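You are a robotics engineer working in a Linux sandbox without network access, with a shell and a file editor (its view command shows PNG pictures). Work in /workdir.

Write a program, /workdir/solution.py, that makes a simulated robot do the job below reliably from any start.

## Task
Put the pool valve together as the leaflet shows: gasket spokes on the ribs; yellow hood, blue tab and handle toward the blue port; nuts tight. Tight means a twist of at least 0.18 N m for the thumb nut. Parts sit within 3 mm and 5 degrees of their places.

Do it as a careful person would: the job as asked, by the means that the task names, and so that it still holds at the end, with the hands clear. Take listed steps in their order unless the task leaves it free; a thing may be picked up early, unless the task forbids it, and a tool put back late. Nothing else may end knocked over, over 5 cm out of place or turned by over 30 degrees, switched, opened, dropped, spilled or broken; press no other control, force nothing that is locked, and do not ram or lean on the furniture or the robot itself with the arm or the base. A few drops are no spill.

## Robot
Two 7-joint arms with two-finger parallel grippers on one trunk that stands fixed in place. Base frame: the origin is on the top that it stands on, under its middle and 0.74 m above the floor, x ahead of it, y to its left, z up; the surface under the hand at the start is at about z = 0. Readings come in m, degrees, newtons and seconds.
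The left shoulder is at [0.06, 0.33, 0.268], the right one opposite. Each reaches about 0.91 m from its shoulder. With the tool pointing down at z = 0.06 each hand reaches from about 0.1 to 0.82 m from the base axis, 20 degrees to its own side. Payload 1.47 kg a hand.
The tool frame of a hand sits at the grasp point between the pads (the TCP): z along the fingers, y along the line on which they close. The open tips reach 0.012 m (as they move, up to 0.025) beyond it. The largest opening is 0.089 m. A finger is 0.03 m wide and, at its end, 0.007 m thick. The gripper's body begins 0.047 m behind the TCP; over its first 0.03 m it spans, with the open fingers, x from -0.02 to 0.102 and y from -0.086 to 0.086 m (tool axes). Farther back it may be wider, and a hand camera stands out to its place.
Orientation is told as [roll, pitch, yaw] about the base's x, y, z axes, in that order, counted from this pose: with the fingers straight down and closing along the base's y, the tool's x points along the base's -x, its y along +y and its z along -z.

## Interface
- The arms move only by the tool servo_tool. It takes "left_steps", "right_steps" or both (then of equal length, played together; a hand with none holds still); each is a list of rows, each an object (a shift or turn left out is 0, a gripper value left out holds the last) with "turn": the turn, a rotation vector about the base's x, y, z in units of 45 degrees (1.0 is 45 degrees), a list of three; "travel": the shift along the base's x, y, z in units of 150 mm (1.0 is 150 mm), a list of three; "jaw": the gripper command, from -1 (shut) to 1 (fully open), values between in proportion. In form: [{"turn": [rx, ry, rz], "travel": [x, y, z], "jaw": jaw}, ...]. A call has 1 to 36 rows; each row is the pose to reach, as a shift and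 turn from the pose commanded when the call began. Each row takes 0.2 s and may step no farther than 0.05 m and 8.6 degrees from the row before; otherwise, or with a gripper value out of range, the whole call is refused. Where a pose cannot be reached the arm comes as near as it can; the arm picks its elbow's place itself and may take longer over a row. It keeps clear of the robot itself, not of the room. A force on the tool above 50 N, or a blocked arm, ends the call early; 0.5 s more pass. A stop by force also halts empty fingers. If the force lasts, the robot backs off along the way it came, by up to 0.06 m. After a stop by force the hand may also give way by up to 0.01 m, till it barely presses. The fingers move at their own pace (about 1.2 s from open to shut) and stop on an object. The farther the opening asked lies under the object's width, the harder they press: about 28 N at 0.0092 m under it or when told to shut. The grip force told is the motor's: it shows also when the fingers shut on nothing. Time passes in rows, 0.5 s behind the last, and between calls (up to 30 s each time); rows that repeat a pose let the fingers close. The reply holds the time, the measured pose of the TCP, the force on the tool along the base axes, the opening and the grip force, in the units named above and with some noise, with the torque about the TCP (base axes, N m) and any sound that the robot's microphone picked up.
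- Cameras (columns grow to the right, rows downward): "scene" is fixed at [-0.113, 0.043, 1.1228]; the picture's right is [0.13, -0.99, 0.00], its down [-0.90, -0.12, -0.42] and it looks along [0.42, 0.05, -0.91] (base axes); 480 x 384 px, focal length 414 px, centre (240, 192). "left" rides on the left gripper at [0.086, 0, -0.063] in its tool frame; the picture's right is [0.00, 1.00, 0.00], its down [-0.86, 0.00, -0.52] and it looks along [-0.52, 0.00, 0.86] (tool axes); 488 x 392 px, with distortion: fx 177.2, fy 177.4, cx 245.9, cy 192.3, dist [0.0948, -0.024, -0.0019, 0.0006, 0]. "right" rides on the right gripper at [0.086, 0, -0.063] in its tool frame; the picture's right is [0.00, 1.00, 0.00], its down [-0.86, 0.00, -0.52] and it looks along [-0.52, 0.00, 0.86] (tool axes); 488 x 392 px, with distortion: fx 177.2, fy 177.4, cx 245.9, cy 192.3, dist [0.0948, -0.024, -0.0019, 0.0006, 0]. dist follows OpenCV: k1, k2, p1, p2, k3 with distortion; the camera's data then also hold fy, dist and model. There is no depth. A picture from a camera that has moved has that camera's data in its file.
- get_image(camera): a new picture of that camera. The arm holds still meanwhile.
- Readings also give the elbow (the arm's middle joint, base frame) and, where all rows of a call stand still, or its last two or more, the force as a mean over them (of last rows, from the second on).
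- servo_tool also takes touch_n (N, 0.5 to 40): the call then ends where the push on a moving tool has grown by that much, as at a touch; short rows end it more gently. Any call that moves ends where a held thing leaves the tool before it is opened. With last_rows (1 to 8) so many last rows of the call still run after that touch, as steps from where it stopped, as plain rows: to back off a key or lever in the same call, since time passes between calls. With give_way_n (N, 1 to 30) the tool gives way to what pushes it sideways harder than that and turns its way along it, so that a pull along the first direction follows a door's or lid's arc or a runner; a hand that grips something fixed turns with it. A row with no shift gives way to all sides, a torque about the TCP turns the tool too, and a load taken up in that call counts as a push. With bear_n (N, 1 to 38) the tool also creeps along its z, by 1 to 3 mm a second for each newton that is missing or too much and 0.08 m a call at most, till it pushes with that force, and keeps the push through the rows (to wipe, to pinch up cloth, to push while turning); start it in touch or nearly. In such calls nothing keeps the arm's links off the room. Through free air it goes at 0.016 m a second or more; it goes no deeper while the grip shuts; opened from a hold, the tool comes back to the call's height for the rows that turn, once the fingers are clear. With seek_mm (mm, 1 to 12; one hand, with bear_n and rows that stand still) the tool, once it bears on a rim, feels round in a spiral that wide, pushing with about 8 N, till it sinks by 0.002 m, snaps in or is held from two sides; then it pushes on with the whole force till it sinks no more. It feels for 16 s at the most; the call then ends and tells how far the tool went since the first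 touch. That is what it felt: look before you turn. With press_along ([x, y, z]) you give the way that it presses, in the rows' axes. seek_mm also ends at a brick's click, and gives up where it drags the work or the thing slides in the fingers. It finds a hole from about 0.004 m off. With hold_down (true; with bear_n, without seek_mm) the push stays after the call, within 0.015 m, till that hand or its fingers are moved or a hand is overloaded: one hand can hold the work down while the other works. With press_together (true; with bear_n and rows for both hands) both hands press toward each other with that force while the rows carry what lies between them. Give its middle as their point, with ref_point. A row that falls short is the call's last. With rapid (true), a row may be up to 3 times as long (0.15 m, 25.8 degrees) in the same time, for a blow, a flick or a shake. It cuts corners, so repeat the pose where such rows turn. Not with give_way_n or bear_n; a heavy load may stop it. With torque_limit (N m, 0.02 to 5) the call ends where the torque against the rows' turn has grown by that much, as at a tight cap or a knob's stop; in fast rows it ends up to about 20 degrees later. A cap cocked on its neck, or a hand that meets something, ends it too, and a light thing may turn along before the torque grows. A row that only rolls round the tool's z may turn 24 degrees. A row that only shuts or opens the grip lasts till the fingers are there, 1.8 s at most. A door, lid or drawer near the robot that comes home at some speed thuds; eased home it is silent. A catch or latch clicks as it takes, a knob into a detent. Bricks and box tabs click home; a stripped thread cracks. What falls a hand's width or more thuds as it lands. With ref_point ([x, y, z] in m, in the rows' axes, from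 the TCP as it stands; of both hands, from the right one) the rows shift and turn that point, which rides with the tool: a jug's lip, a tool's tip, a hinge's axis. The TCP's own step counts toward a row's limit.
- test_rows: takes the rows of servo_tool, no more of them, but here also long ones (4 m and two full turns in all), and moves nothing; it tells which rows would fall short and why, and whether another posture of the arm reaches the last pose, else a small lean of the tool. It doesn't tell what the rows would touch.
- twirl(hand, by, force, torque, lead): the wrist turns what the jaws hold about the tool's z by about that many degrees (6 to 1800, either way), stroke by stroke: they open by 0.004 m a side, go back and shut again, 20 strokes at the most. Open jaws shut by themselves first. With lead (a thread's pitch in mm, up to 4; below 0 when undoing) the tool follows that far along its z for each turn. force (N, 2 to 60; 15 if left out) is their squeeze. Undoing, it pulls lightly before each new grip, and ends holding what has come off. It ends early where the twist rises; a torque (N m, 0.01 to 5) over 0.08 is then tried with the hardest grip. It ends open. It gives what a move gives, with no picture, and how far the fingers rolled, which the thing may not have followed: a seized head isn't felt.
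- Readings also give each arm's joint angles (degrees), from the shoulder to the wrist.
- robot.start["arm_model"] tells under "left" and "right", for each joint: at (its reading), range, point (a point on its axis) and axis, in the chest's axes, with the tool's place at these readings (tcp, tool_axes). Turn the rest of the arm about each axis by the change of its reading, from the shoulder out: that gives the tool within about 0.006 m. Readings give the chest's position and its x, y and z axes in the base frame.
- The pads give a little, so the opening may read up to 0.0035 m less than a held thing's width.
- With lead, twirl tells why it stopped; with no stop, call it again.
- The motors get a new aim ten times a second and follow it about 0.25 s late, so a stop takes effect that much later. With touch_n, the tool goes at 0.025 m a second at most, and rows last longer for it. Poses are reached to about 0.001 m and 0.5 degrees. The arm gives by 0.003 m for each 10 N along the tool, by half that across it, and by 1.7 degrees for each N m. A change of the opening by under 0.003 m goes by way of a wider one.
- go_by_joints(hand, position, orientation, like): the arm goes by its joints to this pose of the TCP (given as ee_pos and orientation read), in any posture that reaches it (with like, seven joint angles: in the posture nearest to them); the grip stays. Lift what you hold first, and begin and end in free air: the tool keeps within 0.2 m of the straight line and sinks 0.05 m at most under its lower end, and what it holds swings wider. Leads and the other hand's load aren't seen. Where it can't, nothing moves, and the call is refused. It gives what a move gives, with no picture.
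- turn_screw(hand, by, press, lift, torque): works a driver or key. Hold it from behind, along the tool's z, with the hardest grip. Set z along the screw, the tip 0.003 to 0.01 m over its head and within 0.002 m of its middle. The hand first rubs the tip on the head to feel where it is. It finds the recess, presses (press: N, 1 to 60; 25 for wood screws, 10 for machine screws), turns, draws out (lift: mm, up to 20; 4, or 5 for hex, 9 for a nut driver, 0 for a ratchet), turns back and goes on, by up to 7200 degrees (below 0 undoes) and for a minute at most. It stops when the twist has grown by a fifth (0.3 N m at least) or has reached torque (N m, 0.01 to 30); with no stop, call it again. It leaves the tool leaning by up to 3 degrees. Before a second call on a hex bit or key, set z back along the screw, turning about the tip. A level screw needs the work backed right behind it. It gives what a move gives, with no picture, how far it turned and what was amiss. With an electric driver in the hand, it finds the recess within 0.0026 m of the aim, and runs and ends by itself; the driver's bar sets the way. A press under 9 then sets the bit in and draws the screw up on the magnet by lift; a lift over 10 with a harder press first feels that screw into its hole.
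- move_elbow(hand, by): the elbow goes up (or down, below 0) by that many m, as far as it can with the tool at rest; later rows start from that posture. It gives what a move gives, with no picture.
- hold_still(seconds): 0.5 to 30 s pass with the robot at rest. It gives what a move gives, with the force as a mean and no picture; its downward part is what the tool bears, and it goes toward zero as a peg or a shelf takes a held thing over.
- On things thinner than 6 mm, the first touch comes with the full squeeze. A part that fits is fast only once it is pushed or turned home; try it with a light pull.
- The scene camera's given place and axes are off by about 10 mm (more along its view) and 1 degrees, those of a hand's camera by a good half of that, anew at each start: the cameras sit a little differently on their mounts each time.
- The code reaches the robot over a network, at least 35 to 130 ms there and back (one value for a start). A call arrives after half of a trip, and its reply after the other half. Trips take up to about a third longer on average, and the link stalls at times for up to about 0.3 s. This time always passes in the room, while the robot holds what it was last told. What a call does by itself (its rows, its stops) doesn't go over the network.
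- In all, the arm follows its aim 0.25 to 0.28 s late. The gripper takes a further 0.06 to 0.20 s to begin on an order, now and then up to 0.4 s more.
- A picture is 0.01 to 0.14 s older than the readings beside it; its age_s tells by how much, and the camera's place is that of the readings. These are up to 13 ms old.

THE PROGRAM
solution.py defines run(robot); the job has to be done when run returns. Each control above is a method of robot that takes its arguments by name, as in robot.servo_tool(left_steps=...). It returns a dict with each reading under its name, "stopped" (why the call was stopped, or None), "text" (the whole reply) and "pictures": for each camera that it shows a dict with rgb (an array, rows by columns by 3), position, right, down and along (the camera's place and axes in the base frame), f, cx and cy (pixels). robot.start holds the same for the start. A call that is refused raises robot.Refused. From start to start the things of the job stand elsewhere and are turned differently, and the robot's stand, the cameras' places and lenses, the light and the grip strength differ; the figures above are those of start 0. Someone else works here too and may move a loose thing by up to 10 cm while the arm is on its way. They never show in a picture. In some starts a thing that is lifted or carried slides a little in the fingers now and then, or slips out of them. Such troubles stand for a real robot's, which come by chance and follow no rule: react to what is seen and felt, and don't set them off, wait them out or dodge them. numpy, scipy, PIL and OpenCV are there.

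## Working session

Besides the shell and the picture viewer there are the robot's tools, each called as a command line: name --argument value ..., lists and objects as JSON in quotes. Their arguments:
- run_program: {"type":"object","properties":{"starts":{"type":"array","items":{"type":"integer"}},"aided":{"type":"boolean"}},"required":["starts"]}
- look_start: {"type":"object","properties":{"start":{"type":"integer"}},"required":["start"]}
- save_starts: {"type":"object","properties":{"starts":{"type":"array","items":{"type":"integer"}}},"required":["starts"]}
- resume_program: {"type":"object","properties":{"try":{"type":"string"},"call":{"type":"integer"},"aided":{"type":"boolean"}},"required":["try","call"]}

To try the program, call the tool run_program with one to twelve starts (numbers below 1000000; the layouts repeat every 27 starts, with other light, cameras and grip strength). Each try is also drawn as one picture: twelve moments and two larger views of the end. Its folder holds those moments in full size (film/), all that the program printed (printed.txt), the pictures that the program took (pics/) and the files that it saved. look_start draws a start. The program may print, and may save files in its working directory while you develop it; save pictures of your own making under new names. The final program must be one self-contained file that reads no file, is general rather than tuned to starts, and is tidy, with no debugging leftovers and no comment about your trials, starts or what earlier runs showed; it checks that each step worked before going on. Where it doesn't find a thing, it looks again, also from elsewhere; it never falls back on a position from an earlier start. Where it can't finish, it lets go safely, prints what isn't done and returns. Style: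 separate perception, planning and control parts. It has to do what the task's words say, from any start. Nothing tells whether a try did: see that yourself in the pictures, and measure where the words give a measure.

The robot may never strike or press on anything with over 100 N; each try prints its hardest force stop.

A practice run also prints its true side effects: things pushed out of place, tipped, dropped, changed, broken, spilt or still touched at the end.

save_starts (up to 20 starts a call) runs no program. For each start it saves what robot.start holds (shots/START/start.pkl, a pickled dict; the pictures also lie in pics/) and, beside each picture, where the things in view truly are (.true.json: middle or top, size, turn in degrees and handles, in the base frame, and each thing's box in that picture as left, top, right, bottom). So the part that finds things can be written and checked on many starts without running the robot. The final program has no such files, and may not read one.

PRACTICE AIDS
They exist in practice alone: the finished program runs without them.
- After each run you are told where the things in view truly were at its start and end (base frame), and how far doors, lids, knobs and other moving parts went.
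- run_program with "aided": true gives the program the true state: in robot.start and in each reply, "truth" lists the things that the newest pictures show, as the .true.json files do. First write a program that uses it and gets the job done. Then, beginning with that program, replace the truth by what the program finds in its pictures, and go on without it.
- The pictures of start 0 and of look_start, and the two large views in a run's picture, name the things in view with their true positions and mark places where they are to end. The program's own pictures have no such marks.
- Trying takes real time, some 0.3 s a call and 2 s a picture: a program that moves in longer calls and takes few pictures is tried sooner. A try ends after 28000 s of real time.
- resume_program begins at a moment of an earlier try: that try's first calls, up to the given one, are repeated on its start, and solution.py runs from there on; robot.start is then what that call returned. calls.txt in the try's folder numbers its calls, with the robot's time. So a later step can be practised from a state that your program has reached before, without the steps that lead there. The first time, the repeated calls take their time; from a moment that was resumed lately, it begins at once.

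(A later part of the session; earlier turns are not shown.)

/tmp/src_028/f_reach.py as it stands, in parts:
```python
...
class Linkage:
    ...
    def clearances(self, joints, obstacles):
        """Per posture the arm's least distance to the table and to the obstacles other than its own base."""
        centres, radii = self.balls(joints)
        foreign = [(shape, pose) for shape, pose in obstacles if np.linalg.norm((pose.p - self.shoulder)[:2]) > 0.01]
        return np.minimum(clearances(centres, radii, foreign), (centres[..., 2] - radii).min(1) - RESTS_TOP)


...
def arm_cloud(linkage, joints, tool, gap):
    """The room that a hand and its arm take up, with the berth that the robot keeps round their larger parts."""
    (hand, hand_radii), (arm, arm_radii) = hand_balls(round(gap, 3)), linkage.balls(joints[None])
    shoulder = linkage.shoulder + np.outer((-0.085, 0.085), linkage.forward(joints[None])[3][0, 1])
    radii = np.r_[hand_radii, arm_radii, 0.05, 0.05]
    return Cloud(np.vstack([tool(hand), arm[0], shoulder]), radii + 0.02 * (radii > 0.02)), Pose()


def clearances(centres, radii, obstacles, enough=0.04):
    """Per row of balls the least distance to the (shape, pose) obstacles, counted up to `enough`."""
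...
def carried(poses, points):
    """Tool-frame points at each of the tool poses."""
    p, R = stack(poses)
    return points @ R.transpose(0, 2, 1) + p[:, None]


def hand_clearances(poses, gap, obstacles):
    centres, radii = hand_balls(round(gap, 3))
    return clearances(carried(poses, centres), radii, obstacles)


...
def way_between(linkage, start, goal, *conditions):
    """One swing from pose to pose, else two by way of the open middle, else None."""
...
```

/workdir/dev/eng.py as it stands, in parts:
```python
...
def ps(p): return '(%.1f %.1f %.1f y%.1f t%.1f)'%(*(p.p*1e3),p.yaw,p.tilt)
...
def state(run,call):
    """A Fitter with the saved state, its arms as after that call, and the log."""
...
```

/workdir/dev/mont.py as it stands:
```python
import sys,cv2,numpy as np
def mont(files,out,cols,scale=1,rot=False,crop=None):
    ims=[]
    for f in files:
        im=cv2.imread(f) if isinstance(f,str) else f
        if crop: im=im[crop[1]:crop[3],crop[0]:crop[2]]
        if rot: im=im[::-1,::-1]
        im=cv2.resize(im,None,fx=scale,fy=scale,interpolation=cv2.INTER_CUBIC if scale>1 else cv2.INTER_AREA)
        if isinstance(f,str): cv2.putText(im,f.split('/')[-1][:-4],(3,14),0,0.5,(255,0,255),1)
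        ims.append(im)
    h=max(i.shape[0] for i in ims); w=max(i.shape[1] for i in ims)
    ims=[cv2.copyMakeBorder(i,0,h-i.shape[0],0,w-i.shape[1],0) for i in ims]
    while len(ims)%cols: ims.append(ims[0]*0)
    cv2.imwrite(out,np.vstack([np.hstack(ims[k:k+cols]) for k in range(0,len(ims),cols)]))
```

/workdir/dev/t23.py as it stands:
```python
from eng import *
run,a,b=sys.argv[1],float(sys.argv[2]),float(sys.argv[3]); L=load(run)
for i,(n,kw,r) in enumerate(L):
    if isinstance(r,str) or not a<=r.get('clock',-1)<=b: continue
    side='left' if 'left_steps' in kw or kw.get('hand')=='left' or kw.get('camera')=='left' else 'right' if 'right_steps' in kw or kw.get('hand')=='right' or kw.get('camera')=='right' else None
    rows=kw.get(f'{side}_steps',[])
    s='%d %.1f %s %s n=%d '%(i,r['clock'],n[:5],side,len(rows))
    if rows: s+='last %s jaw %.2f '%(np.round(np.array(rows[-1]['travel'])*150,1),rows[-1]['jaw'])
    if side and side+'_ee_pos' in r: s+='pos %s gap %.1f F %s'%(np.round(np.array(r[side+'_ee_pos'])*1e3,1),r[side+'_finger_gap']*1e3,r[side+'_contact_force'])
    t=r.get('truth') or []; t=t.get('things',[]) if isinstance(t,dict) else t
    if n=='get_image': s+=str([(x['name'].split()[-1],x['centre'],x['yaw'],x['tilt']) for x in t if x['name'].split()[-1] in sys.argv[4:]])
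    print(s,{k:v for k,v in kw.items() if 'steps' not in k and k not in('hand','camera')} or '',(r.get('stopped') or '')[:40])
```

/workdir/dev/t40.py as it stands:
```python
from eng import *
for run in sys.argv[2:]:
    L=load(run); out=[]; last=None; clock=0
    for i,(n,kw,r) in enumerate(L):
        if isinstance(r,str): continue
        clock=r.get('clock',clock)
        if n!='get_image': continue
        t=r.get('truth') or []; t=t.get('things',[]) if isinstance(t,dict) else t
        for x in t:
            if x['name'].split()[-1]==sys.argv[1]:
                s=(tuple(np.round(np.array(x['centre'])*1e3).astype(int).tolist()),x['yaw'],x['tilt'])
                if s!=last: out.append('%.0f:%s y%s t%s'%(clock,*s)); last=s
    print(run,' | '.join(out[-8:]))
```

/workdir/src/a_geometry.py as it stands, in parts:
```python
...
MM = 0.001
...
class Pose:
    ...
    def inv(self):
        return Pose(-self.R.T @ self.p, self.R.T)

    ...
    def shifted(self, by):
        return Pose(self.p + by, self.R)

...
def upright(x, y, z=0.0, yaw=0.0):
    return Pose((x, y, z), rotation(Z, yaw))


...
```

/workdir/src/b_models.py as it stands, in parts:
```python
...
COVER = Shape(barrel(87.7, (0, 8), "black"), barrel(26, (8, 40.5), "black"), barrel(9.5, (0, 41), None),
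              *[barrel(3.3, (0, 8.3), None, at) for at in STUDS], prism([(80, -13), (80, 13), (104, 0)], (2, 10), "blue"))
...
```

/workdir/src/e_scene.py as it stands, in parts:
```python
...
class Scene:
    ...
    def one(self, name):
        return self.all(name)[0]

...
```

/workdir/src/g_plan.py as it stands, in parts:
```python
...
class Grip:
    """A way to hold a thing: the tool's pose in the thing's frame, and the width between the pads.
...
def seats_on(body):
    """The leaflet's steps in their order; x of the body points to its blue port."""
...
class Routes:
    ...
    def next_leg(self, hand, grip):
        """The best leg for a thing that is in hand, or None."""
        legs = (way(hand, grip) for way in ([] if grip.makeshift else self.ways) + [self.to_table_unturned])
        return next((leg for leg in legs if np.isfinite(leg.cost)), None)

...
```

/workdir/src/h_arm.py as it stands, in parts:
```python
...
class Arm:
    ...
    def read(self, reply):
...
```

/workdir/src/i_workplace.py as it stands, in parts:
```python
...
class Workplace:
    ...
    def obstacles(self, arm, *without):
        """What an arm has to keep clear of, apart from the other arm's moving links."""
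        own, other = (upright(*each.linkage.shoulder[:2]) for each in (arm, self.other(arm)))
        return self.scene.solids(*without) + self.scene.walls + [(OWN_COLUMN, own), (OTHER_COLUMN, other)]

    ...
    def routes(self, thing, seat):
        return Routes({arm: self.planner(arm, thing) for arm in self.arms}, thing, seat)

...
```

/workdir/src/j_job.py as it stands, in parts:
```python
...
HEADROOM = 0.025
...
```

```bash
cd /workdir && cat src/i_workplace.py src/e_scene.py
```

```text
# ======================================================================================
# Control: both arms, and looking about
# ======================================================================================


class Unfinished(Exception):
    """The job cannot go on."""


class Workplace:
    """Moves the arms among the things, and keeps the scene up to date."""

    def __init__(self, robot):
        self.robot = robot
        self.arms = [Arm(robot, side) for side in ("left", "right")]
        self.scene = Scene([arm.linkage.shoulder for arm in self.arms])

    def other(self, arm):
        return self.arms[arm is self.arms[0]]

    def station(self, arm, heading, radius=0.4, height=0.3):
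        """A pose on a circle round the arm's base, looking back toward it; the upper arm stands nearly upright."""
        heading *= arm.outward
        return facing((*(arm.linkage.shoulder[:2] + polar(radius, heading)), height), heading + 180, 5)

    def parking(self, arm):
        """A pose so high that the other arm can work underneath."""
        return self.station(arm, 10, 0.34, 0.56)

    def obstacles(self, arm, *without):
        """What an arm has to keep clear of, apart from the other arm's moving links."""
        own, other = (upright(*each.linkage.shoulder[:2]) for each in (arm, self.other(arm)))
        return self.scene.solids(*without) + self.scene.walls + [(OWN_COLUMN, own), (OTHER_COLUMN, other)]

    def planner(self, arm, *without):
        """A planner for one arm, with the other one parked."""
        other = self.other(arm)
        parked = self.parking(other)
        cloud = arm_cloud(other.linkage, other.linkage.solve([parked])[0][0], parked, FULL_GAP)
        return Planner(arm.linkage, self.obstacles(arm, *without) + [cloud], self.scene.table, arm.shortfalls)

    def routes(self, thing, seat):
        return Routes({arm: self.planner(arm, thing) for arm in self.arms}, thing, seat)

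    def travel(self, arm, goal, alone=True):
        """Swings a hand to a pose in free air; if it is to work alone, the other arm parks first."""
        other = self.other(arm)
        if alone:
            self.park(other)
        obstacles = self.obstacles(arm, arm.held) + [arm_cloud(other.linkage, other.joints, other.tool, other.gap)]
        load = arm.grip.tool.inv(arm.held.kind.shape.corners) if arm.held else np.zeros((0, 3))
        gap = arm.gap if arm.held else max(arm.gap, (arm.jaw + 1) / 2 * FULL_GAP)
        way = way_between(arm.linkage, arm.tool, goal, gap, load, obstacles)
        if way is None or goal.tilt < 110 or hand_clearances([goal], gap, obstacles)[0] < 0:
            arm.shortfalls.append(goal)
            raise Setback(f"the {arm.side} arm has no clear way")
        if arm.linkage.winding(arm.joints, arm.tool) > (2 if arm.held else 1):
            height = 0.3 if arm.held else 0.25
            if arm.move(raised(way[0], height)) and arm.go_by_joints(raised(way[-2], height)):
                way = way[-2:]
        arm.move(*way, speed=0.24)
        note("travel", arm.side, goal, np.round(arm.tool.apart(goal), 4), arm.joints.round(), arm.linkage.solve([goal])[0][0].round(), arm.stopped)
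        shift, turn = arm.tool.apart(goal)
        if shift > 0.008 or turn > 4:
            arm.shortfalls.append(goal)
            raise Setback(f"the {arm.side} arm did not get to its pose")

    def park(self, arm):
        if arm.tool.apart(self.parking(arm))[0] > 0.03:
            self.travel(arm, self.parking(arm), alone=False)

    def look_from(self, arm, poses):
        """A list with the view from the easiest of some poses; empty if the arm gets to none."""
        pose = self.planner(arm).best_look(poses)
        if pose is None:
            return []
        arm.aim_fingers(FULL_GAP)
        try:
            self.travel(arm, pose)
        except Setback:
            return []
        return [arm.look()]

    def sweep(self):
        """Views of the whole table; each hand goes outward only as far as it has seen the table reach."""
        views = []
        for arm in sorted(self.arms, key=lambda arm: arm.outward * arm.tool.p[1]):
            own = [View(self.robot.start["pictures"][arm.side], arm.camera, arm.tool, arm.gap)]
            for heading in (-30, 5, 40):
                station = self.station(arm, heading)
                if heading < 0 or self.scene.table.inside(station(CAMERA.p)) > 0.12:
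                    with suppress(Setback):
                        self.travel(arm, station, alone=False)
                    own.append(arm.look())
                    arm.camera.find_mount(own)
                    arm.camera.learn_tint(own)
                    self.scene.table = Table(views + own, self.scene.solids())
            views += own
            with suppress(Setback):
                self.park(arm)
        self.scene.fence_in()
        return views

    def circle(self, arm, centre):
        """Near views of a place from four sides."""
        out = centre - arm.linkage.shoulder
        heading, views = np.degrees(np.arctan2(out[1], out[0])) + 180, []
        for turn, pitch in ((135, 0), (45, -15), (-45, 10), (-135, 25))[::int(arm.outward)]:
            views += self.look_from(arm, [aimed_at(centre, 0.19, heading + turn * share, tip)
                                          for share in (1, 1.15) for tip in (pitch, 15, 30)])
        return views

    def look_over(self, place, distance):
        """Views of a place from two sides, by the nearer arm if it can get there."""
        for arm in sorted(self.arms, key=lambda arm: np.linalg.norm(place - arm.linkage.shoulder)):
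            out = place - arm.linkage.shoulder
            heading, views = np.degrees(np.arctan2(out[1], out[0])) + 180, []
            for side in (-1, 1):
                views += self.look_from(arm, [aimed_at(place, distance, heading + side * turn, pitch)
                                              for pitch in (10, -10, 25) for turn in (60, 30, 100)])
            if views:
                return views
        return []

    def find(self, name, near=()):
        """Looks for a missing thing round the places `near`, then round the valve, all over the table and on the valve."""
        scene, kind, best = self.scene, KINDS[name], (FAINT, None)
        low, high = scene.table.span
        spread = [np.array([x, y, 0.0]) for x in (0.45, 0.2) for y in np.linspace(low + 0.2, high - 0.2, 5)]
        known = [*near, *(body.pose.p for body in scene.all("body"))]
        spread.sort(key=lambda place: np.linalg.norm(place - known[0]) if known else 0)
        for place in known + spread + [body.middle for body in scene.all("body")]:
            views = self.look_over(np.array([*place[:2], 0.06 * scene.over_valve(place)]), 0.26)
            rating, pose = max(scene.sightings(views, kind, place), key=by_score, default=(0, None))
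            note("find", name, place, rating, pose)
            if rating > 0.7 * FAINT:
                thing = Thing(kind, pose)
                closer = self.look_over(thing.middle, 0.16 + kind.shape.radius / 2) if rating < kind.sure else []
                if closer:
                    rating = scene.track(thing, *closer) * scene.trust(kind, thing.pose)
                best = max(best, (rating, thing), key=by_score)
            if best[0] > 0.8 * kind.sure:
                break
        if best[1] is None:
            raise Unfinished(f"the {name} is nowhere to be seen")
        scene.things.append(best[1])

    def survey(self):
        """Finds the valve body, sets the cameras right by it, and finds the parts."""
        scene, views = self.scene, self.sweep()
        scene.take_stock(views, ("leaflet", "body"))
        for name in scene.missing(("leaflet", "body")):
            self.find(name)
        scene.refit_leaflet(views)
        for _ in range(3):
            centre = scene.one("body").pose((0, 0, 0.07))
            close = [view for arm in self.arms[::-1] for view in self.circle(arm, centre)]
            support = scene.calibrate(close)
            note("calibrated", support, scene.one("body").pose)
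            if support > 0.28:
                break
        views += close
        scene.refit_leaflet(views)
        scene.table = Table(views, scene.solids())
        scene.take_stock(views)

    def close_in(self, arm, thing, grip):
        """Looks at a thing from beside and from over its grip; False if it turns out to lie otherwise than supposed."""
        over = drawn_back(thing.pose @ grip.tool, HOVER)
        j7 = arm.linkage.solve([over])[0][0, 6]
        views = self.look_from(arm, [over @ upright(0, 0, -0.01, -turn * np.sign(j7 + 1e-6))
                                     for turn in (80, 55, -80, -55) if abs(abs(j7) - turn) < 165])
        if hand_clearances([over], FULL_GAP, self.obstacles(arm))[0] > 0.004:
            arm.aim_fingers(FULL_GAP)
        else:
            arm.set_fingers(grip.opening)
        self.travel(arm, over)
        if self.scene.track(thing, *views, arm.look()) < FAINT:
            thing.astray = True
            raise Setback(f"the {thing.kind.name} is not where it was seen")
        shift, turn = over.apart(drawn_back(thing.pose @ grip.tool, HOVER))
        return shift < 0.015 and turn < 10 and np.isfinite(self.planner(arm, thing).pick_costs(thing, [grip])[0])

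    def regard(self, arm, *helpers, way=-Z):
        """Corrects by a look how the held thing sits in the fingers; gives the share of its edges that were found."""
        views = [looker.look() for looker in (arm, *helpers)]
        support = self.scene.refit_held(arm.held, arm.grip.point, views, way)
        arm.grip.tool = arm.held.pose.inv @ arm.tool
        return support

    def judge(self, views, thing, seat, *limits):
        """Whether the views show a part on its seat; if not, notes where it seems to be."""
        rating, pose = self.scene.finder(views, thing).sight(thing.kind, thing.pose, stiffness((2, 2, 3, 2, 2, 5)), THOROUGH)
        note("INSPECT", thing.kind.name, rating, pose, np.multiply(seat.miss(pose), (1e3, 1)), len(views))
        good = rating > FAINT and seat.fits(pose, *limits)
        if not good and len(views) > 1:
            thing.pose = thing.kind.canonical(pose)
        return good

    def inspect(self, arm, thing, seat):
        """Whether a part sits on its seat; where the first look leaves doubt, a second one decides."""
        arm.set_fingers(FULL_GAP)
        views = [arm.look()]
        if self.judge(views, thing, seat, 0.003, 2.5):
            return True
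        views += self.look_from(arm, [facing((*seat.pose.p[:2], 0.2), arm.tool.yaw + 180 + turn)
                                      for turn in (90, -90, 60, -60, 130, -130)])
        return self.judge(views, thing, seat)

# ======================================================================================
# Perception: what is where
# ======================================================================================

STOCK = {"leaflet": 1, "body": 1, "cover": 1, "rotor": 1, "gasket": 1, "handle": 1, "nut": 4, "washer": 1, "spring": 1, "pin": 1}
LOOK_ALIKES = (("leaflet",), ("body",), ("cover",), ("rotor",), ("gasket",), ("handle",), ("nut",), ("washer", "spring", "pin"))
FAINT = 0.3
VALVE_FLOORS = (0.058, 0.085)


class Thing:
    """A thing at its last known pose, with the near views that show it there.

    `misses` lists the tool poses at which the fingers failed to take it, `doubts` counts the signs
    that it is not held as supposed, and `returns` how often it was put down again for that.
    """

    def __init__(self, kind, pose):
        self.kind, self.pose, self.views, self.misses = kind, kind.canonical(pose), [], []
        self.placed, self.astray, self.doubts, self.returns = False, False, 0, 0

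    @property
    def corners(self):
        return self.pose(self.kind.shape.corners)

    @property
    def middle(self):
        return self.pose(self.kind.shape.middle)


class Scene:
    """The things found so far, each where it was last seen."""

    def __init__(self, shoulders):
        self.fixtures = [(POLE, Pose())] + [(ARM_BASE, upright(*shoulder[:2])) for shoulder in shoulders]
        self.things, self.mistakes, self.walls, self.table = [], [], [], None

    def all(self, name):
        return [thing for thing in self.things if thing.kind.name == name]

    def one(self, name):
        return self.all(name)[0]

    def missing(self, names=STOCK):
        return [name for name in names if len(self.all(name)) < STOCK[name]]

    def loose(self, name=None):
        return [thing for thing in self.things if not thing.placed and thing.kind.name not in ("body", "leaflet")
                and name in (None, thing.kind.name)]

    def riders(self, thing):
        """The small loose things that lie on top of a large one."""
        def rides(other):
            around = other.middle + other.kind.shape.radius * np.c_[PROBES[::10], np.zeros(50)] * 0.7
            below = np.vstack([around - depth * Z for depth in (0.004, 0.008, 0.012, 0.016)])
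            higher = thing.pose.inv(other.middle)[2] > 0.006 and thing.pose.tilt < 45
            return higher and thing.kind.shape.distance(thing.pose.inv(below)).min() < 0

        return [other for other in self.loose() if other.kind.shape.small and not thing.kind.shape.small and rides(other)]

    def over_valve(self, place, margin=0.0):
        return any(np.linalg.norm((place - body.pose.p)[:2]) < 0.09 + margin for body in self.all("body"))

    def solids(self, *without):
        return self.fixtures + [(thing.kind.shape, thing.pose) for thing in self.things if thing not in without]

    def fence_in(self):
        """Sets bounds at the table's two ends, beyond which other furniture may stand."""
        low, high = self.table.span
        self.walls = [(WALL, upright(0, high)), (WALL, upright(0, low, yaw=180))]

    def finder(self, views, *without):
        return Finder(views, self.solids(*without), self.table)

    def take_stock(self, views, names=STOCK, box=WORK_AREA):
        """Adds those of the missing things that the views show."""
        for group in LOOK_ALIKES:
            sightings = [(rating, Thing(KINDS[name], pose)) for name in self.missing(names) if name in group
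                         for rating, pose in self.finder(views).search(KINDS[name], box, STOCK[name] - len(self.all(name)))]
            for rating, thing in sorted(sightings, key=by_score, reverse=True):
                taken = any(np.linalg.norm(thing.middle - other.middle) < 0.02 for other in self.things
                            if other.kind.name in group)
                if rating > FAINT and not taken and self.missing([thing.kind.name]):
                    note("stock", thing.kind.name, round(rating, 2), thing.pose)
                    self.things.append(thing)

    def trust(self, kind, pose):
        """Less than 1 where such a thing was supposed before and then not found, and 0 where one is fitted or cannot be."""
        middle = pose(kind.shape.middle)
        fitted = any(thing.placed and np.linalg.norm(middle - thing.middle) < 0.025 for thing in self.all(kind.name))
        if fitted or any(np.linalg.norm((middle - at.p)[:2]) < 0.09 for _, at in self.fixtures):
            return 0.0
        return 0.8 ** sum(wrong is kind and np.linalg.norm(middle - at) < 0.015 for wrong, at in self.mistakes)

    def sightings(self, views, kind, place):
        """(rating, pose) of things of a kind round a place, on the table or, if the place is up there, on the valve."""
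        found = self.finder(views).search(kind, square(place, 0.2)) if views else []
        if views and self.over_valve(place, 0.04) and place[2] > RESTS_TOP:
            box = square(self.one("body").pose.p, 0.1)
            found += [(rating * ramp(rating, 0.3, 0.65), pose) for floor in VALVE_FLOORS
                      for rating, pose in self.finder(views).search(kind, box, 1, floor) if self.over_valve(pose(kind.shape.middle))]
        return [(rating * self.trust(kind, pose), pose) for rating, pose in found]

    def track(self, thing, *views):
        """Finds a thing anew with further near views; gives the rating.

        If the newest view alone shows it better elsewhere, it was moved after the others were taken.
        """
        kind, eye = thing.kind, views[-1].eye.p
        thing.views = thing.views[-2:] + list(views)
        rating, pose = self.finder(thing.views, thing).follow(kind, thing.pose)
        for fresh in (list(views), [views[-1]]):
            if rating < kind.sure + 0.1 and len(fresh) < len(thing.views):
                newer, moved = self.finder(fresh, thing).follow(kind, thing.pose)
                aside = np.cross(moved(kind.shape.middle) - thing.middle, unit(thing.middle - eye))
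                if newer > rating + 0.1 and np.linalg.norm(aside) > 0.008:
                    rating, pose, thing.views = newer, moved, fresh
        note("  track", kind.name, rating, pose, len(thing.views))
        if rating > FAINT:
            thing.pose = kind.canonical(pose)
        return rating

    def refit_held(self, thing, pinch, views, way):
        """Places anew a thing that the first view's hand holds at its point `pinch`; gives the share of edges found.

        It may have slid or swung, and the cover may have spun. One view tells a small thing's distance
        poorly, so its shift is taken to lie mostly along `way`.
        """
        shape, pivot, closing = thing.kind.shape, thing.pose(pinch), views[0].tool.R[:, 1]
        across = unit(np.cross(closing, way))
        axes = np.c_[across, closing, np.cross(across, closing)]

        def best(guesses, slack):
            return max((fit(shape, guess, views, stiffness(slack, axes), self.solids(thing), THOROUGH) for guess in guesses),
                       key=itemgetter(1))

        snug = (0.5, 0.3, 2, 0.7, 0.3 if shape is PIN else 2, 0.7)
        pose, support = best([thing.pose], snug)
        slid, firmer = best([thing.pose.shifted(-slide * MM * Z).turned(rotation(closing, swing), pivot)
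                             for slide, swing in ((0, 0), (5, 0), (10, 0), (2, -10), (2, 10))], (4, 0.3, 4, 1, 8, 1))
        note("  before", thing.kind.name, thing.pose)
        note("  regard", thing.kind.name, pose, support)
        note("   loose", thing.kind.name, slid, firmer)
        pose = slid if firmer > 1.2 * support else pose
        if shape is COVER:
            spun, spun_support = best([pose @ upright(0, 0, 0, turn) for turn in range(-12, 13, 2)], snug)
            note("    spun", thing.kind.name, spun, spun_support)
            pose, firmer = (spun, spun_support) if spun.apart(pose)[1] > 2 else (pose, firmer)
        if shape.small and len(views) == 1:
            sight = unit(pose(shape.middle) - views[0].eye.p)
            weighted = (sight @ axes * (16, 16, 1)) @ axes.T
            pose = pose.shifted(sight * np.clip(weighted @ (pivot - pose(pinch)) / (weighted @ sight), -3 * MM, 3 * MM))
        note("   final", thing.kind.name, pose)
        thing.pose = pose
        return max(support, firmer)

    def forget(self, thing):
        self.things.remove(thing)
        self.mistakes.append((thing.kind, thing.middle))

    def refit_leaflet(self, views):
        """Places the leaflet anew, erring toward the work; its panels look alike, so its whole length is scanned."""
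        leaflet = self.one("leaflet")
        finder, pose = self.finder(views, leaflet), upright(*leaflet.pose.p[:2], 0, leaflet.pose.yaw)
        pose = max((pose @ Pose(along * X) for along in np.linspace(-0.2, 0.2, 27)),
                   key=lambda slid: finder.agreement(leaflet.kind, slid)[0])
        near = finder.nearest(LEAFLET, pose.p, 6)
        guess = near.best_shift(leaflet.kind, pose, 0.02)[1]
        pose = near.sight(leaflet.kind, guess, stiffness((15, 15, 0.1, 0.05, 0.05, 5)), (6, 4, 2.5, 1.5))[1]
        leaflet.pose = pose.shifted(-0.004 * pose.R[:, 1])

    def calibrate(self, views):
        """Fits the valve body and the cameras' mounts together; gives the share of edges found."""
        body, cameras = self.one("body"), list({id(view.camera): view.camera for view in views}.values())
        body.pose, support = fit(BODY, upright(*body.pose.p[:2], 0, body.pose.yaw), views,
                                 stiffness((10, 10, 0.02, 0.01, 0.01, 5)), self.solids(body), FROM_AFAR, cameras)
        return support
```

```bash
cd /workdir && cat dev/eng.py dev/devtail.py dev/build.py dev/show.sh; python3 dev/t23.py 030_start106 0 1 2>&1 | head -5; grep -n "no clear way" -B12 -A14 runs/030_start106/notes.txt | cut -c1-220 | head -80
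```

```text
import glob,json,sys,time,pickle
sys.path.append('/workdir/dev')
for _f in sorted(glob.glob('/workdir/src/[a-z]_*.py')): exec(compile(open(_f).read(),_f,'exec'))
from mont import mont
np.set_printoptions(suppress=True,linewidth=200,precision=2)
def tp(r,s): return Pose(r[s+'_ee_pos'],Rotation.from_euler('xyz',r[s+'_orientation'],degrees=True).as_matrix()@np.diag([-1,1,-1]))
def ps(p): return '(%.1f %.1f %.1f y%.1f t%.1f)'%(*(p.p*1e3),p.yaw,p.tilt)
def overlay(v,items,scale=5,pad=12,box=None,gamma=0.8,rot=True,screens=(),dot=14):
    T=[Trace(s,p,v,screens,2) for s,p in items]; px=np.vstack([t.pixels for t in T]+[np.zeros((0,2))])
    if box is None:
        if not len(px): return np.zeros((50,50,3),np.uint8)
        box=[*np.maximum(px.min(0)-pad,0).astype(int),*np.minimum(px.max(0)+pad,v.size).astype(int)]
    im=(255*(v.image[box[1]:box[3],box[0]:box[2],::-1]/255)**gamma).astype(np.uint8)
    if scale>50: scale=scale/max(im.shape)
    im=cv2.resize(im,None,fx=scale,fy=scale,interpolation=cv2.INTER_CUBIC)
    for p in px:
        q=((p-box[:2]+0.5)*scale-0.5); cv2.circle(im,tuple((q*16).astype(int)),dot,(0,255,0),-1,cv2.LINE_AA,4)
    return im[::-1,::-1].copy() if rot else im
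FULL=[0,0,488,392]
NAMES={'spoked gasket':'gasket','valve rotor':'rotor','thrust washer':'washer','valve spring':'spring','valve cover':'cover','thumb nut':'nut','valve handle':'handle','handle pin':'pin','leaflet':'leaflet'}
def truth(n):
    T={}
    for f in glob.glob(f'/workdir/shots/{n}/pics/*.true.json'):
        for t in json.load(open(f))['things']: T[t['name'],tuple(t['centre'])]=t
    return list(T.values())
def note(*a):
    def f(a):
        if isinstance(a,Pose): return ps(a)
        if isinstance(a,(float,np.floating)): return '%.4g'%a
        if isinstance(a,np.ndarray): return np.array2string(a,precision=4 if np.abs(a).max(initial=0)<1 else 2,suppress_small=True,max_line_width=300)
        return str(a)
    if LOUD[0]: print(*[f(x) for x in a],flush=True)
LOUD=[True]
def load(run):
    f=open(glob.glob(f'/workdir/runs/{run}*/log.pkl')[0],'rb'); L=[]
    while True:
        try: L.append(pickle.load(f))
        except EOFError: return L
def all_truth(n):
    T={}
    for m in (n%27,n%27+27):
        for t in truth(m): T.setdefault((t['name'],tuple(np.round(t['centre'],2))),t)
    return list(T.values())
def compare(scene,n):
    T=all_truth(n); out=[]
    for th in scene.things:
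        c=[t for t in T if NAMES.get(t['name'])==th.kind.name]
        if c:
            t=min(c,key=lambda t:np.linalg.norm(t['centre']-th.middle)); out.append('%s %.0f/%.0f'%(th.kind.name[:4],1e3*np.linalg.norm(t['centre']-th.middle),th.pose.tilt-t['tilt']))
    return ' '.join(out)+' MISSING '+str(scene.missing())
def state(run,call):
    """A Fitter with the saved state, its arms as after that call, and the log."""
    L=load(run); S=pickle.load(open(glob.glob(f'/workdir/runs/{run}*/state_{call}.pkl')[0],'rb'))
    class R: start=dict(L[0][2],arm_model=S['model'])
    F=Fitter(R); sc=F.scene
    for n,p,Rm,placed in S['things']:
        t=Thing(KINDS[n],Pose(p,Rm)); t.placed=placed; sc.things.append(t)
    sc.table=Table.__new__(Table); vars(sc.table).update(S['table']); sc.fence_in()
    for a,(p,Rm,tint) in zip(F.place.arms,S['cams']): a.camera.mount,a.camera.table_tint=Pose(p,Rm),tint
    return F,L
def view_at(F,L,n,first=0):
    nm,kw,r=L[n-first]; a=F.place.arms[kw['camera']=='right']; a.read(L[n-first-1][2])
    v=View(r['pictures'][a.side],a.camera,a.tool,a.gap); v.truth=r.get('truth'); return v


# ---- development only ----
import pickle, time, traceback
_CLOCK = [0.0]; _STEP = [0.0]
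def _ps(a):
    if isinstance(a, Pose): return '(%.1f %.1f %.1f y%.1f t%.1f)' % (*(a.p * 1e3), a.yaw, a.tilt)
    if isinstance(a, (float, np.floating)): return '%.4g' % a
    if isinstance(a, np.ndarray): return np.array2string(a, precision=4 if np.abs(a).max(initial=0) < 1 else 2, suppress_small=True, max_line_width=300)
    return str(a)
_TRUTH = []
def note(*a):
    extra = ''
    poses = [x for x in a if isinstance(x, Pose)]
    if len(a) > 1 and isinstance(a[1], str) and a[1] in KINDS and poses:
        mid = poses[0](KINDS[a[1]].shape.middle)
        c = [t for t in _TRUTH if t['name'].split()[-1] == a[1]]
        if c:
            t = min(c, key=lambda t: np.linalg.norm(t['centre'] - mid))
            extra = '| err %s true y%.0f t%.0f' % (np.round((mid - t['centre']) * 1e3, 1), t['yaw'], t['tilt'])
    print('%6.1f' % _CLOCK[0], *[_ps(x) for x in a], extra, file=_NOTES, flush=True)
_NOTES = open('notes.txt', 'w')
class _Recorder:
    def __init__(s, robot):
        s._r = robot; s.start = robot.start; s.Refused = robot.Refused; s._f = open('log.pkl', 'wb'); s._n = 0
        _CLOCK[0] = _STEP[0] = robot.start['clock']
        pickle.dump(('start', {}, dict(robot.start)), s._f)
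    def __getattr__(s, name):
        def call(**kw):
            s._n += 1
            if _CLOCK[0] - _STEP[0] > globals().get('CAP', 330): raise SystemError('step too long')
            try: r = getattr(s._r, name)(**kw)
            except s.Refused as e:
                pickle.dump((name, kw, 'REFUSED ' + str(e)), s._f); s._f.flush(); note('REFUSED', s._n, name, e); raise
            pickle.dump((name, kw, dict(r)), s._f); s._f.flush()
            _CLOCK[0] = r.get('clock', _CLOCK[0])
            if name == 'get_image':
                note('  picture', s._n, kw['camera'])
                t = r.get('truth') or []
                _TRUTH[:] = t.get('things', []) if isinstance(t, dict) else t
            elif r.get('stopped') or 'sound' in r.get('text', ''): note('   call', s._n, name, r.get('stopped'), [l for l in r['text'].split('\n') if 'sound' in l])
            return r
        return call
_run = run
def run(robot):
    t = time.time(); c = time.process_time()
    try: _run(_Recorder(robot))
    except Exception: print(traceback.format_exc()[-120:]); traceback.print_exc(file=_NOTES)
    note('END real', time.time() - t, 'cpu', time.process_time() - c); print('END clock %.0f real %.0f' % (_CLOCK[0], time.time() - t))
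def _save_state(F, name):
    sc = F.scene
    pickle.dump(dict(things=[(t.kind.name, t.pose.p, t.pose.R, t.placed) for t in sc.things], table=dict(vars(sc.table)),
                     cams=[(a.camera.mount.p, a.camera.mount.R, a.camera.table_tint) for a in F.place.arms],
                     model=F.robot.start['arm_model']), open(name, 'wb'))
def _load_state(F, name):
    S = pickle.load(open(name, 'rb')); sc = F.scene
    for n, p, R, placed in S['things']:
        t = Thing(KINDS[n], Pose(p, R)); t.placed = placed; sc.things.append(t)
    sc.table = Table.__new__(Table); vars(sc.table).update(S['table']); vars(sc.table).setdefault('clutter_distances', sc.table.rest_distances)
    sc.fence_in()
    for a, (p, R, tint) in zip(F.place.arms, S['cams']): a.camera.mount, a.camera.table_tint = Pose(p, R), tint
_advance = Fitter.advance
def _advance_saving(F, seat):
    if globals().get('RESUME') and not getattr(F, '_resumed', False):
        F._resumed = True
        for s in F.seats:
            near = [t for t in F.scene.all(s.kind.name) if t.placed and np.linalg.norm(t.pose.p - s.pose.p) < 0.01]
            if near: s.part = near[0]
        seat.turns = 0; return
    index = F.seats.index(seat)
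    if index >= globals().get('STOP_AT', 99): raise SystemError('stop')
    if seat.turns == 1: _save_state(F, 'state_%d.pkl' % F.robot._n); note('STEP', index, seat.kind.name, 'after call', F.robot._n); F._since = _CLOCK[0]
    _STEP[0] = getattr(F, '_since', 0) or F.robot.start['clock']
    _advance(F, seat)
Fitter.advance = _advance_saving
if globals().get('SKIP_SCREW'):
    _tighten = Fitter.tighten
    def _no_tighten(F, nut, seat):
        seat.skip = F.seats.index(seat) != 5 + int(abs(F.robot.start['left_ee_pos'][0]) * 1e4 + 0.5) % 4
        return min(F.arms, key=lambda a: np.linalg.norm(a.tool.p - seat.pose.p)) if seat.skip else _tighten(F, nut, seat)
    Fitter.tighten = _no_tighten
    _inspect = Workplace.inspect
    Workplace.inspect = lambda W, arm, thing, seat: getattr(seat, 'skip', False) or _inspect(W, arm, thing, seat)
if globals().get('RESUME'):
    _init = Fitter.__init__
    def _init2(F, robot):
        robot.start = dict(robot.start); robot.start.setdefault('arm_model', pickle.load(open(RESUME, 'rb'))['model'])
        robot._n = int(RESUME.split('_')[-1][:-4])
        _init(F, robot); _load_state(F, RESUME)
    Fitter.__init__ = _init2; Workplace.survey = lambda s: None
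import glob,sys,re
src=''.join(open(f).read()+'\n' for f in sorted(glob.glob('/workdir/src/[a-z]_*.py')))
if 'final' in sys.argv:
    import ast
    lines=src.split('\n'); drop=set()
    for n in ast.walk(ast.parse(src)):
        if isinstance(n,ast.Expr) and isinstance(n.value,ast.Call) and getattr(n.value.func,'id','')=='note': drop|=set(range(n.lineno-1,n.end_lineno))
    src='\n'.join(l for i,l in enumerate(lines) if i not in drop).rstrip()+'\n'
else:
    for extra in sys.argv[1:]:
        if extra.startswith('resume='):
            run,call=extra[7:].split(':'); src+='RESUME=%r\n'%glob.glob(f'/workdir/runs/{run}*/state_{call}.pkl')[0]
        elif extra=='noscrew': src+='SKIP_SCREW=True\n'
        elif extra.startswith('cap='): src+='CAP=%s\n'%extra[4:]
        elif extra.startswith('stop='): src+='STOP_AT=%s\n'%extra[5:]
        else: src+=open(extra).read()
    src+=open('/workdir/dev/devtail.py').read()
compile(src,'solution.py','exec'); open('/workdir/solution.py','w').write(src); print(len(src.split('\n')),'lines')
#!/bin/bash
# show.sh RUN [from-pattern] : the notes, shortened
f=$(ls -d /workdir/runs/$1*/ | tail -1)notes.txt
sed -n "/${2:-STEP}/,\$p" $f | grep -v "picture\|stock\| call .*changed by as much" | sed -E 's/stopped in row [0-9]+ \([a-z]+ hand\): //; s/the force on the tool changed by as much as was asked/TOUCH/; s/; the commanded pose.*(got|one)//; s/ +/ /g; s/\[ /[/g; s/ None//' | grep -v "${3:-zzzz}" | cut -c1-${W:-230}
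0 0.0 start None n=0   
162- 286.2   picture 173 left 
163- 286.2 INSPECT spring 0.9171 (339.8 -49.7 84.4 y-30.2 t3.7) [0.3 2.2] 1 | err [-0.   0.6  0.4] true y22 t0
164- 286.2 STEP 4 cover after call 173 
165- 286.2 choose cover (316.7 -219.0 0.1 y-105.4 t0.3) to_seat 0.1349 left (316.6 -219.2 35.5 y-65.4 t179.7) | err [-0.5  1.  -0.7] true y-105 t0
166- 290.1 travel left (316.5 -219.5 115.5 y-145.4 t179.7) [0.003  0.1668] [ 31.  41.  45.  89. -32.  63. -61.] [ 65.  33.  -0.  91.  -0.  57. -80.] None 
167- 291.1   picture 176 left 
168- 294.1 travel left (316.5 -219.5 105.5 y-65.4 t179.7) [0.0017 0.2299] [ 41.  38.  31.  90. -22.  59.  13.] [65. 33. -0. 91. -0. 56. -0.] None 
169- 295.2   picture 179 left 
170- 295.2   track cover 0.9899 (317.0 -219.8 -0.6 y-105.4 t0.2) 2 | err [-0.2  0.2 -1.4] true y-105 t0
171- 300.4   settled [ 0.0001 -0.0003  0.0003] [-0.0178 -0.2172  0.0122] 
172- 301.5   at grip [ 0.6649  0.1523 -0.9358] None 
173- 303.4   clasp cover 0.0512 0.052 [-0.11  0.06  0.21] 
174: 305.5 SETBACK the left arm has no clear way 
175: 305.5 SETBACK the left arm has no clear way 
176- 311.4 travel left (443.0 484.1 92.6 y10.1 t179.6) [0.0041 0.4506] [-17.   3.  -6. 138.   1.  40. -13.] [-22.   2.  -0. 139.   0.  39. -12.] None 
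177- 312.4   picture 188 left 
178- 312.4   before cover (445.4 486.6 57.1 y-30.0 t0.4) | err [-3.5 -0.4  4.4] true y-42 t37
179- 312.4   regard cover (444.8 486.2 56.0 y-29.7 t0.1) 0.07146 | err [-4.2 -0.8  3.2] true y-42 t37
180- 312.4    loose cover (451.3 487.9 54.3 y-30.3 t11.1) 0.1059 | err [-1.6  0.5  2.4] true y-42 t37
181- 312.4     spun cover (451.3 488.0 54.1 y-41.0 t11.7) 0.1356 | err [-2.7 -0.4  2.1] true y-42 t37
182- 312.4    final cover (451.3 488.0 54.1 y-41.0 t11.7) | err [-2.7 -0.4  2.1] true y-42 t37
183- 314.3    call 189 servo_tool stopped in row 1 (left hand): the force on the tool changed by as much as was asked; the commanded pose now lies on the row's line, as far along as the tool got [] 
184- 316.7 choose cover (450.2 487.0 47.7 y-39.8 t10.5) to_seat 0.7328 left (443.7 486.6 82.5 y80.9 t169.5) | err [-3.3 -1.4 -4.3] true y-42 t37
185- 323.7 travel left (429.1 485.8 161.1 y160.3 t169.5) [0.0021 0.2063] [-33. -15.   9. 147.  10.  38. 129.] [-24. -14.  -1. 147.   6.  38. 132.] None 
186- 324.8   picture 194 left 
187- 329.7 travel left (431.0 485.9 151.3 y80.9 t169.5) [0.0028 0.1359] [-20. -13.  -4. 148.   5.  35.  53.] [-24. -13.  -1. 147.   6.  36.  52.] None 
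188- 330.8   picture 197 left 
189- 330.8   track cover 0.985 (456.2 487.3 -0.6 y-34.1 t0.1) 2 | err [-0.  -0.3 -1.3] true y-34 t0
```

```bash
cd /workdir && cat > dev/t87.py <<'E'
from eng import *
F,L=state('030_start106',173)
a=F.place.arms[0]; o=F.place.arms[1]
for n in range(180,188):
    nm,kw,r=L[n]; print(n,nm,len(kw.get('left_steps',[])),r['left_ee_pos'],r['left_finger_gap'],r['left_contact_force'],r['left_torque'])
a.read(L[184][2]); o.read(L[184][2])
cover=F.scene.one('cover'); cover.pose=upright(.317,-.2198,-.0006,-105.4)
a.read(L[183][2]); print(ps(a.tool))
g=Grip(cover.pose.inv@a.tool,np.array([0,0,.026]),.052,.074,clearance=-MM); a.held=cover; a.grip=g
a.read(L[184][2]); a.read(L[185][2]); print(ps(a.tool),ps(cover.pose))
seats=seats_on(F.scene.one('body').pose); seat=seats[4]
leg=F.place.routes(cover,seat).next_leg(a,g); goal=leg.goal.shifted(seat.back+HEADROOM*Z)@g.tool; print(ps(goal), ps(o.tool))
obs=F.place.obstacles(a,cover)+[arm_cloud(o.linkage,o.joints,o.tool,o.gap)]
load=g.tool.inv(COVER.corners); print(len(load))
print(way_between(a.linkage,a.tool,goal,a.gap,load,obs) is None, hand_clearances([goal],a.gap,obs))
for s,p in obs:
    print(type(s).__name__, ps(p), clearances(carried([a.tool,goal],load),0.0,[(s,p)]), hand_clearances([a.tool,goal],a.gap,[(s,p)]))
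E
cd dev && OPENBLAS_NUM_THREADS=1 python3 t87.py
```

```text
180 servo_tool 6 [0.3177, -0.2198, 0.0949] 0.0739 [0.3, 0.3, -0.5] [0.02, 0.02, 0.04]
181 servo_tool 2 [0.3174, -0.2215, 0.046] 0.0739 [-0.3, -0.1, -0.3] [0.04, -0.03, -0.01]
182 servo_tool 1 [0.317, -0.2203, 0.0471] 0.0739 [-0.3, -0.6, -0.3] [-0.02, 0.0, 0.03]
183 servo_tool 1 [0.3176, -0.2198, 0.0339] 0.0739 [0.6, -0.2, -1.1] [-0.01, -0.02, 0.01]
184 servo_tool 1 [0.3173, -0.2198, 0.034] 0.0512 [0.2, 0.1, 0.3] [-0.04, 0.09, 0.03]
185 servo_tool 5 [0.3153, -0.218, 0.0941] 0.0502 [0.0, -0.8, -2.6] [-0.01, 0.01, -0.09]
186 servo_tool 24 [0.4454, 0.4873, 0.0917] 0.0502 [-0.6, 0.2, 0.5] [-0.03, 0.17, -0.02]
187 hold_still 0 [0.4455, 0.4868, 0.0917] 0.0502 [0.0, 0.0, -0.9] [0.04, 0.13, -0.06]
(317.6 -219.8 33.9 y-65.3 t179.5)
(315.3 -218.0 94.1 y-65.5 t179.5) (314.9 -218.0 59.6 y-105.6 t0.4)
(340.7 -49.9 215.5 y-50.2 t179.5) (394.6 -387.9 559.1 y-9.7 t175.0)
150
False [0.04]
Shape (0.0 0.0 0.0 y0.0 t0.0) [0.04 0.04] [0.04 0.04]
Shape (60.1 329.9 0.0 y0.0 t0.0) [0.04 0.04] [0.04 0.04]
Shape (59.9 -330.1 0.0 y0.0 t0.0) [0.04 0.04] [0.04 0.04]
Shape (660.9 -24.1 0.4 y-92.1 t0.1) [0.04 0.04] [0.04 0.04]
Shape (340.1 -50.0 0.0 y-90.3 t0.0) [-0.    0.04] [0.04 0.04]
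Shape (340.1 -50.0 60.0 y-90.3 t0.0) [0.03 0.04] [0.04 0.04]
Shape (340.1 -50.0 50.0 y29.7 t0.0) [0.03 0.04] [0.04 0.04]
Shape (515.3 -200.2 35.0 y-86.6 t2.3) [0.04 0.04] [0.04 0.04]
Shape (157.2 -371.2 0.9 y0.0 t0.8) [0.04 0.04] [0.04 0.04]
Shape (610.1 -464.8 0.7 y0.0 t1.4) [0.04 0.04] [0.04 0.04]
Shape (218.7 -523.3 1.3 y0.0 t0.8) [0.04 0.04] [0.04 0.04]
Shape (167.9 -446.6 1.2 y0.0 t0.4) [0.04 0.04] [0.04 0.04]
Shape (340.1 -50.0 78.3 y0.0 t0.0) [0.04 0.04] [0.04 0.04]
Shape (340.1 -50.0 84.3 y0.0 t0.0) [0.04 0.04] [0.04 0.04]
Shape (432.0 -443.0 18.6 y98.6 t90.3) [0.04 0.04] [0.04 0.04]
Shape (0.0 604.0 0.0 y0.0 t0.0) [0.04 0.04] [0.04 0.04]
Shape (0.0 -704.0 0.0 y180.0 t0.0) [0.04 0.04] [0.04 0.04]
Shape (60.1 329.9 0.0 y0.0 t0.0) [0.04 0.04] [0.04 0.04]
Shape (59.9 -330.1 0.0 y0.0 t0.0) [0.04 0.04] [0.04 0.04]
Cloud (0.0 0.0 0.0 y0.0 t0.0) [0.04 0.04] [0.04 0.04]
```

```bash
cd /workdir && OPENBLAS_NUM_THREADS=1 python3 dev/t40.py cover 030_start106 | head -20; cat src/b_models.py | head -130
```

```text
030_start106 6:(315, -228, 21) y-105.0 t0 | 312:(456, 483, 73) y-42.0 t37 | 325:(463, 483, 21) y-34.0 t0 | 358:(340, -59, 202) y-90.0 t0 | 371:(340, -58, 106) y-90.0 t0

# ======================================================================================
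# Models: the gripper and the things on the table (solids in mm)
# ======================================================================================

FULL_GAP = 0.0889
CAMERA = Pose((0.0862, 0, -0.063), np.array([(0, 1, 0), (-0.8552, 0, -0.5183), (-0.5183, 0, 0.8552)]).T)
DOWN = np.diag([-1.0, 1.0, -1.0])


def tip_reach(gap):
    """How far the finger tips stand beyond the TCP at this opening."""
    return np.sqrt(0.055 ** 2 - (gap / 2 - 0.009) ** 2) - 0.0299


def polar(radius, degrees):
    return radius * np.cos(np.radians(degrees)), radius * np.sin(np.radians(degrees))


def link(a, b, radius, half_width):
    return Solid([(x, *np.add(end, polar(radius, turn))) for x in (-half_width, half_width)
                  for end in (a, b) for turn in range(0, 360, 45)], "black")


def slab(outline, half_width, colour):
    """An outline in x and z, spread evenly to both sides in y."""
    return Solid([(x, y, z) for x, z in outline for y in (-half_width, half_width)], colour)


@lru_cache(maxsize=None)
def fingers(gap):
    inner, tip, solids = gap / 2 / MM, tip_reach(gap) / MM - 0.8, []
    for s in (-1, 1):
        joint, elbow = (s * (inner + 11), tip - 46), (s * (inner + 26), tip - 61)
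        solids += [block((-14.8, 14.8), (s * inner, s * (inner + 7.5)), (tip - 39, tip), "black"),
                   block((-9, 9), (s * (inner + 5), s * (inner + 12.5)), (tip - 46, tip - 9), "black"),
                   link(joint, (s * 20, -76), 7.5, 15), link(joint, elbow, 7, 7), link(elbow, (s * 35, -91), 7, 7)]
    return Shape(*solids, block((-20, 20), (-50, 50), (-80, -47), "white"))


STUDS = [np.array([*polar(75, turn), 0]) for turn in (45, 225, 135, 315)]
BODY = Shape(
    barrel(83.6, (0, 5.5), "beige"), barrel(65, (1, 84), "beige"), barrel(87.7, (74.7, 85), "beige"),
    barrel(57.9, (50, 120), None), barrel((57.9, 60.8), (80.9, 85), None), barrel(50.1, (8, 50), None),
    *[block((-55, 55), (-4.45, 4.45), (7, 50), "beige", turn) for turn in (0, 60, 120)],
    barrel(13.3, (7, 50), "beige"), barrel(5.8, (12, 50), None),
    *[barrel(2.7, (85, 105.6), "steel", at) for at in STUDS],
    *[barrel(radius, span, colour, (0, 0, 42), axis) for axis, ring in ((X, "blue"), (Y, "black"), (-X, "black"))
      for radius, span, colour in ((27.5, (87.5, 105.5), ring), (15.5, (87.5, 105.5), None))])
GASKET = Shape(barrel(56.4, (0, 8), "black"), barrel(50, (0, 8), None),
               *[block((-54, 54), (-3.55, 3.55), (0, 8), "black", turn) for turn in (0, 60, 120)],
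               barrel(13.1, (0, 8), "black"), barrel(6, (0, 8), None))
ROTOR = Shape(
    barrel(55, (-2, 8), "grey"), barrel(17.8, (8, 18.3), "grey"), barrel(8.9, (18.3, 67), "grey"),
    barrel(4.5, (-16, -2), "grey"), slab([(s * x, z) for s in (-1, 1) for x, z in ((7.6, 67), (7.6, 87.2), (4.8, 90))], 3.8, "grey"),
    barrel(3.8, (-3.8, 3.8), None, (0, 0, 79.5), Y),
    Solid([(*polar(r, turn), z) for turn in (-32, 0, 32)
           for r, z in ((18.6, 8), (18.6, 18.3), (54.8, 8), (48.3, 18.3))], "yellow"))
WASHER = Shape(barrel(17, (0, 6), "white"), barrel(10.1, (0, 6), None))
SPRING = Shape(barrel(15, (0, 24), "steel"), barrel(11.7, (0, 24), None))
COVER = Shape(barrel(87.7, (0, 8), "black"), barrel(26, (8, 40.5), "black"), barrel(9.5, (0, 41), None),
              *[barrel(3.3, (0, 8.3), None, at) for at in STUDS], prism([(80, -13), (80, 13), (104, 0)], (2, 10), "blue"))
NUT = Shape(barrel(7.5, (0, 6), "brass"), barrel(12.6, (6, 17), "brass"), barrel(3.3, (0, 16), None),
            barrel((3.3, 4.2), (16, 17), None))
HANDLE = Shape(
    slab([(-19.7, 0), (-19.7, 23.6), (9, 23.6), (9, 0)], 12.2, "red"),
    slab([(9, 0), (9, 23.6), (71.8, 21.4), (71.8, 3.4)], 12.2, "red"),
    slab([(71.8, 3.4), (71.8, 21.4), (112.3, 26.1), (112.3, 13.8)], 12.2, "red"),
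    slab([(51.6, 5), (74.4, 5), (63.3, -33.9), (70.1, -33.9)], 3.5, "red"),
    block((-8.3, 8.3), (-4.6, 4.6), (0, 23.6), None), barrel(3.8, (-12.2, 12.2), None, (0, 0, 12.3), Y))
PIN = Shape(barrel(8, (-15.6, 0), "steel"), barrel(3, (0, 28.6), "steel"), barrel((3, 1.5), (28.6, 31.2), "steel"))
LEAFLET = Shape(Solid([(x, y, z) for x in (-210, 210) for y, z in ((-96, 0), (45, 265), (50, 265), (96, 0))], "grey"))
ARM_BASE = Shape(barrel(69, (0, 16), "white"), barrel(55, (16, 200), "white"), barrel(64, (200, 320), "white"))
OWN_COLUMN = Shape(barrel(80, (60, 320), "white"))
OTHER_COLUMN = Shape(barrel(100, (120, 560), "white"))
WALL = Shape(block((-1000, 1000), (15, 300), (0, 380), "white"), block((-1000, 1000), (100, 300), (380, 900), "white"))
RESTS_TOP = 0.033
POLE = Shape(block((-130, 55), (-45, 45), (0, 130), "black"), block((-130, 10), (-30, 30), (130, 900), "black"))


def resting(shape, R):
    """The pose in which a shape with this attitude touches z = 0 and has its middle over the origin."""
    x, y, _ = R @ shape.middle
    return Pose((-x, -y, -(shape.corners @ R[2]).min()), R)


class Kind:
    """A sort of thing: its shape, its symmetry about z in degrees (0: round) and how it may rest.

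    `rests` lists attitudes, each with the height of its support; `mark` is a second colour
    that tells which way the thing points.
    """

    def __init__(self, name, shape, colour, period, yaw_step, rests=((np.eye(3), 0),), mark=None, sure=0.6):
        self.name, self.shape, self.colour, self.period, self.mark = name, shape, colour, period, mark
        self.yaw_step, self.sure, self.resting_poses = yaw_step, sure, []
        self.supports = {support * MM for _, support in rests}
        for attitude, support in rests:
            for yaw in np.arange(0, max(period, 1) if abs(attitude[2, 2]) > 0.999 else 360, yaw_step):
                self.resting_poses.append(resting(shape, rotation(Z, yaw) @ attitude).shifted(support * MM * Z))

    def canonical(self, pose):
        """The same placement, no lower than the table; z is up where both ends are alike, x level where a round thing lies."""
        pose = pose.shifted(Z * max(0.0, -pose(self.shape.corners)[:, 2].min()))
        if self.name in ("gasket", "washer", "spring") and pose.tilt > 90:
            pose = pose @ Pose(2 * self.shape.middle[2] * Z, rotation(X, 180))
        if not self.period:
            axis = pose.R[:, 2]
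            x = unit(np.cross(Z if abs(axis[2]) < 0.9 else Y, axis))
            pose = Pose(pose.p, np.c_[x, np.cross(axis, x), axis])
        return pose


FLAT, ON_SIDE = np.eye(3), rotation(X, 90)
KINDS = {kind.name: kind for kind in (
    Kind("body", BODY, "beige", 360, 15, mark="blue", sure=0.4),
    Kind("leaflet", LEAFLET, "grey", 360, 8, sure=0.5),
    Kind("gasket", GASKET, "black", 60, 10, ((FLAT, 0), (FLAT, 12)), sure=0.5),
    Kind("rotor", ROTOR, "grey", 360, 30, [(FLAT, 6)] + [
        (rotation((*polar(1, way), 0), lean), 0) for lean, step in ((17, 45), (120, 90)) for way in range(0, 360, step)],
        mark="yellow"),
    Kind("washer", WASHER, "white", 0, 45),
    Kind("spring", SPRING, "steel", 0, 30, ((FLAT, 0), (ON_SIDE, 0)), sure=0.7),
    Kind("cover", COVER, "black", 360, 15, mark="blue", sure=0.5),
    Kind("nut", NUT, "brass", 0, 24, [(rotation(X, lean), 0) for lean in (0, 180, 90, 50)]),
    Kind("handle", HANDLE, "red", 360, 15, ((ON_SIDE, 0), (ON_SIDE.T, 0), (FLAT, 0), (rotation(Y, -22), 0))),
    Kind("pin", PIN, "steel", 0, 20, ((ON_SIDE, 10), (ON_SIDE, 0)), sure=0.5))}
```

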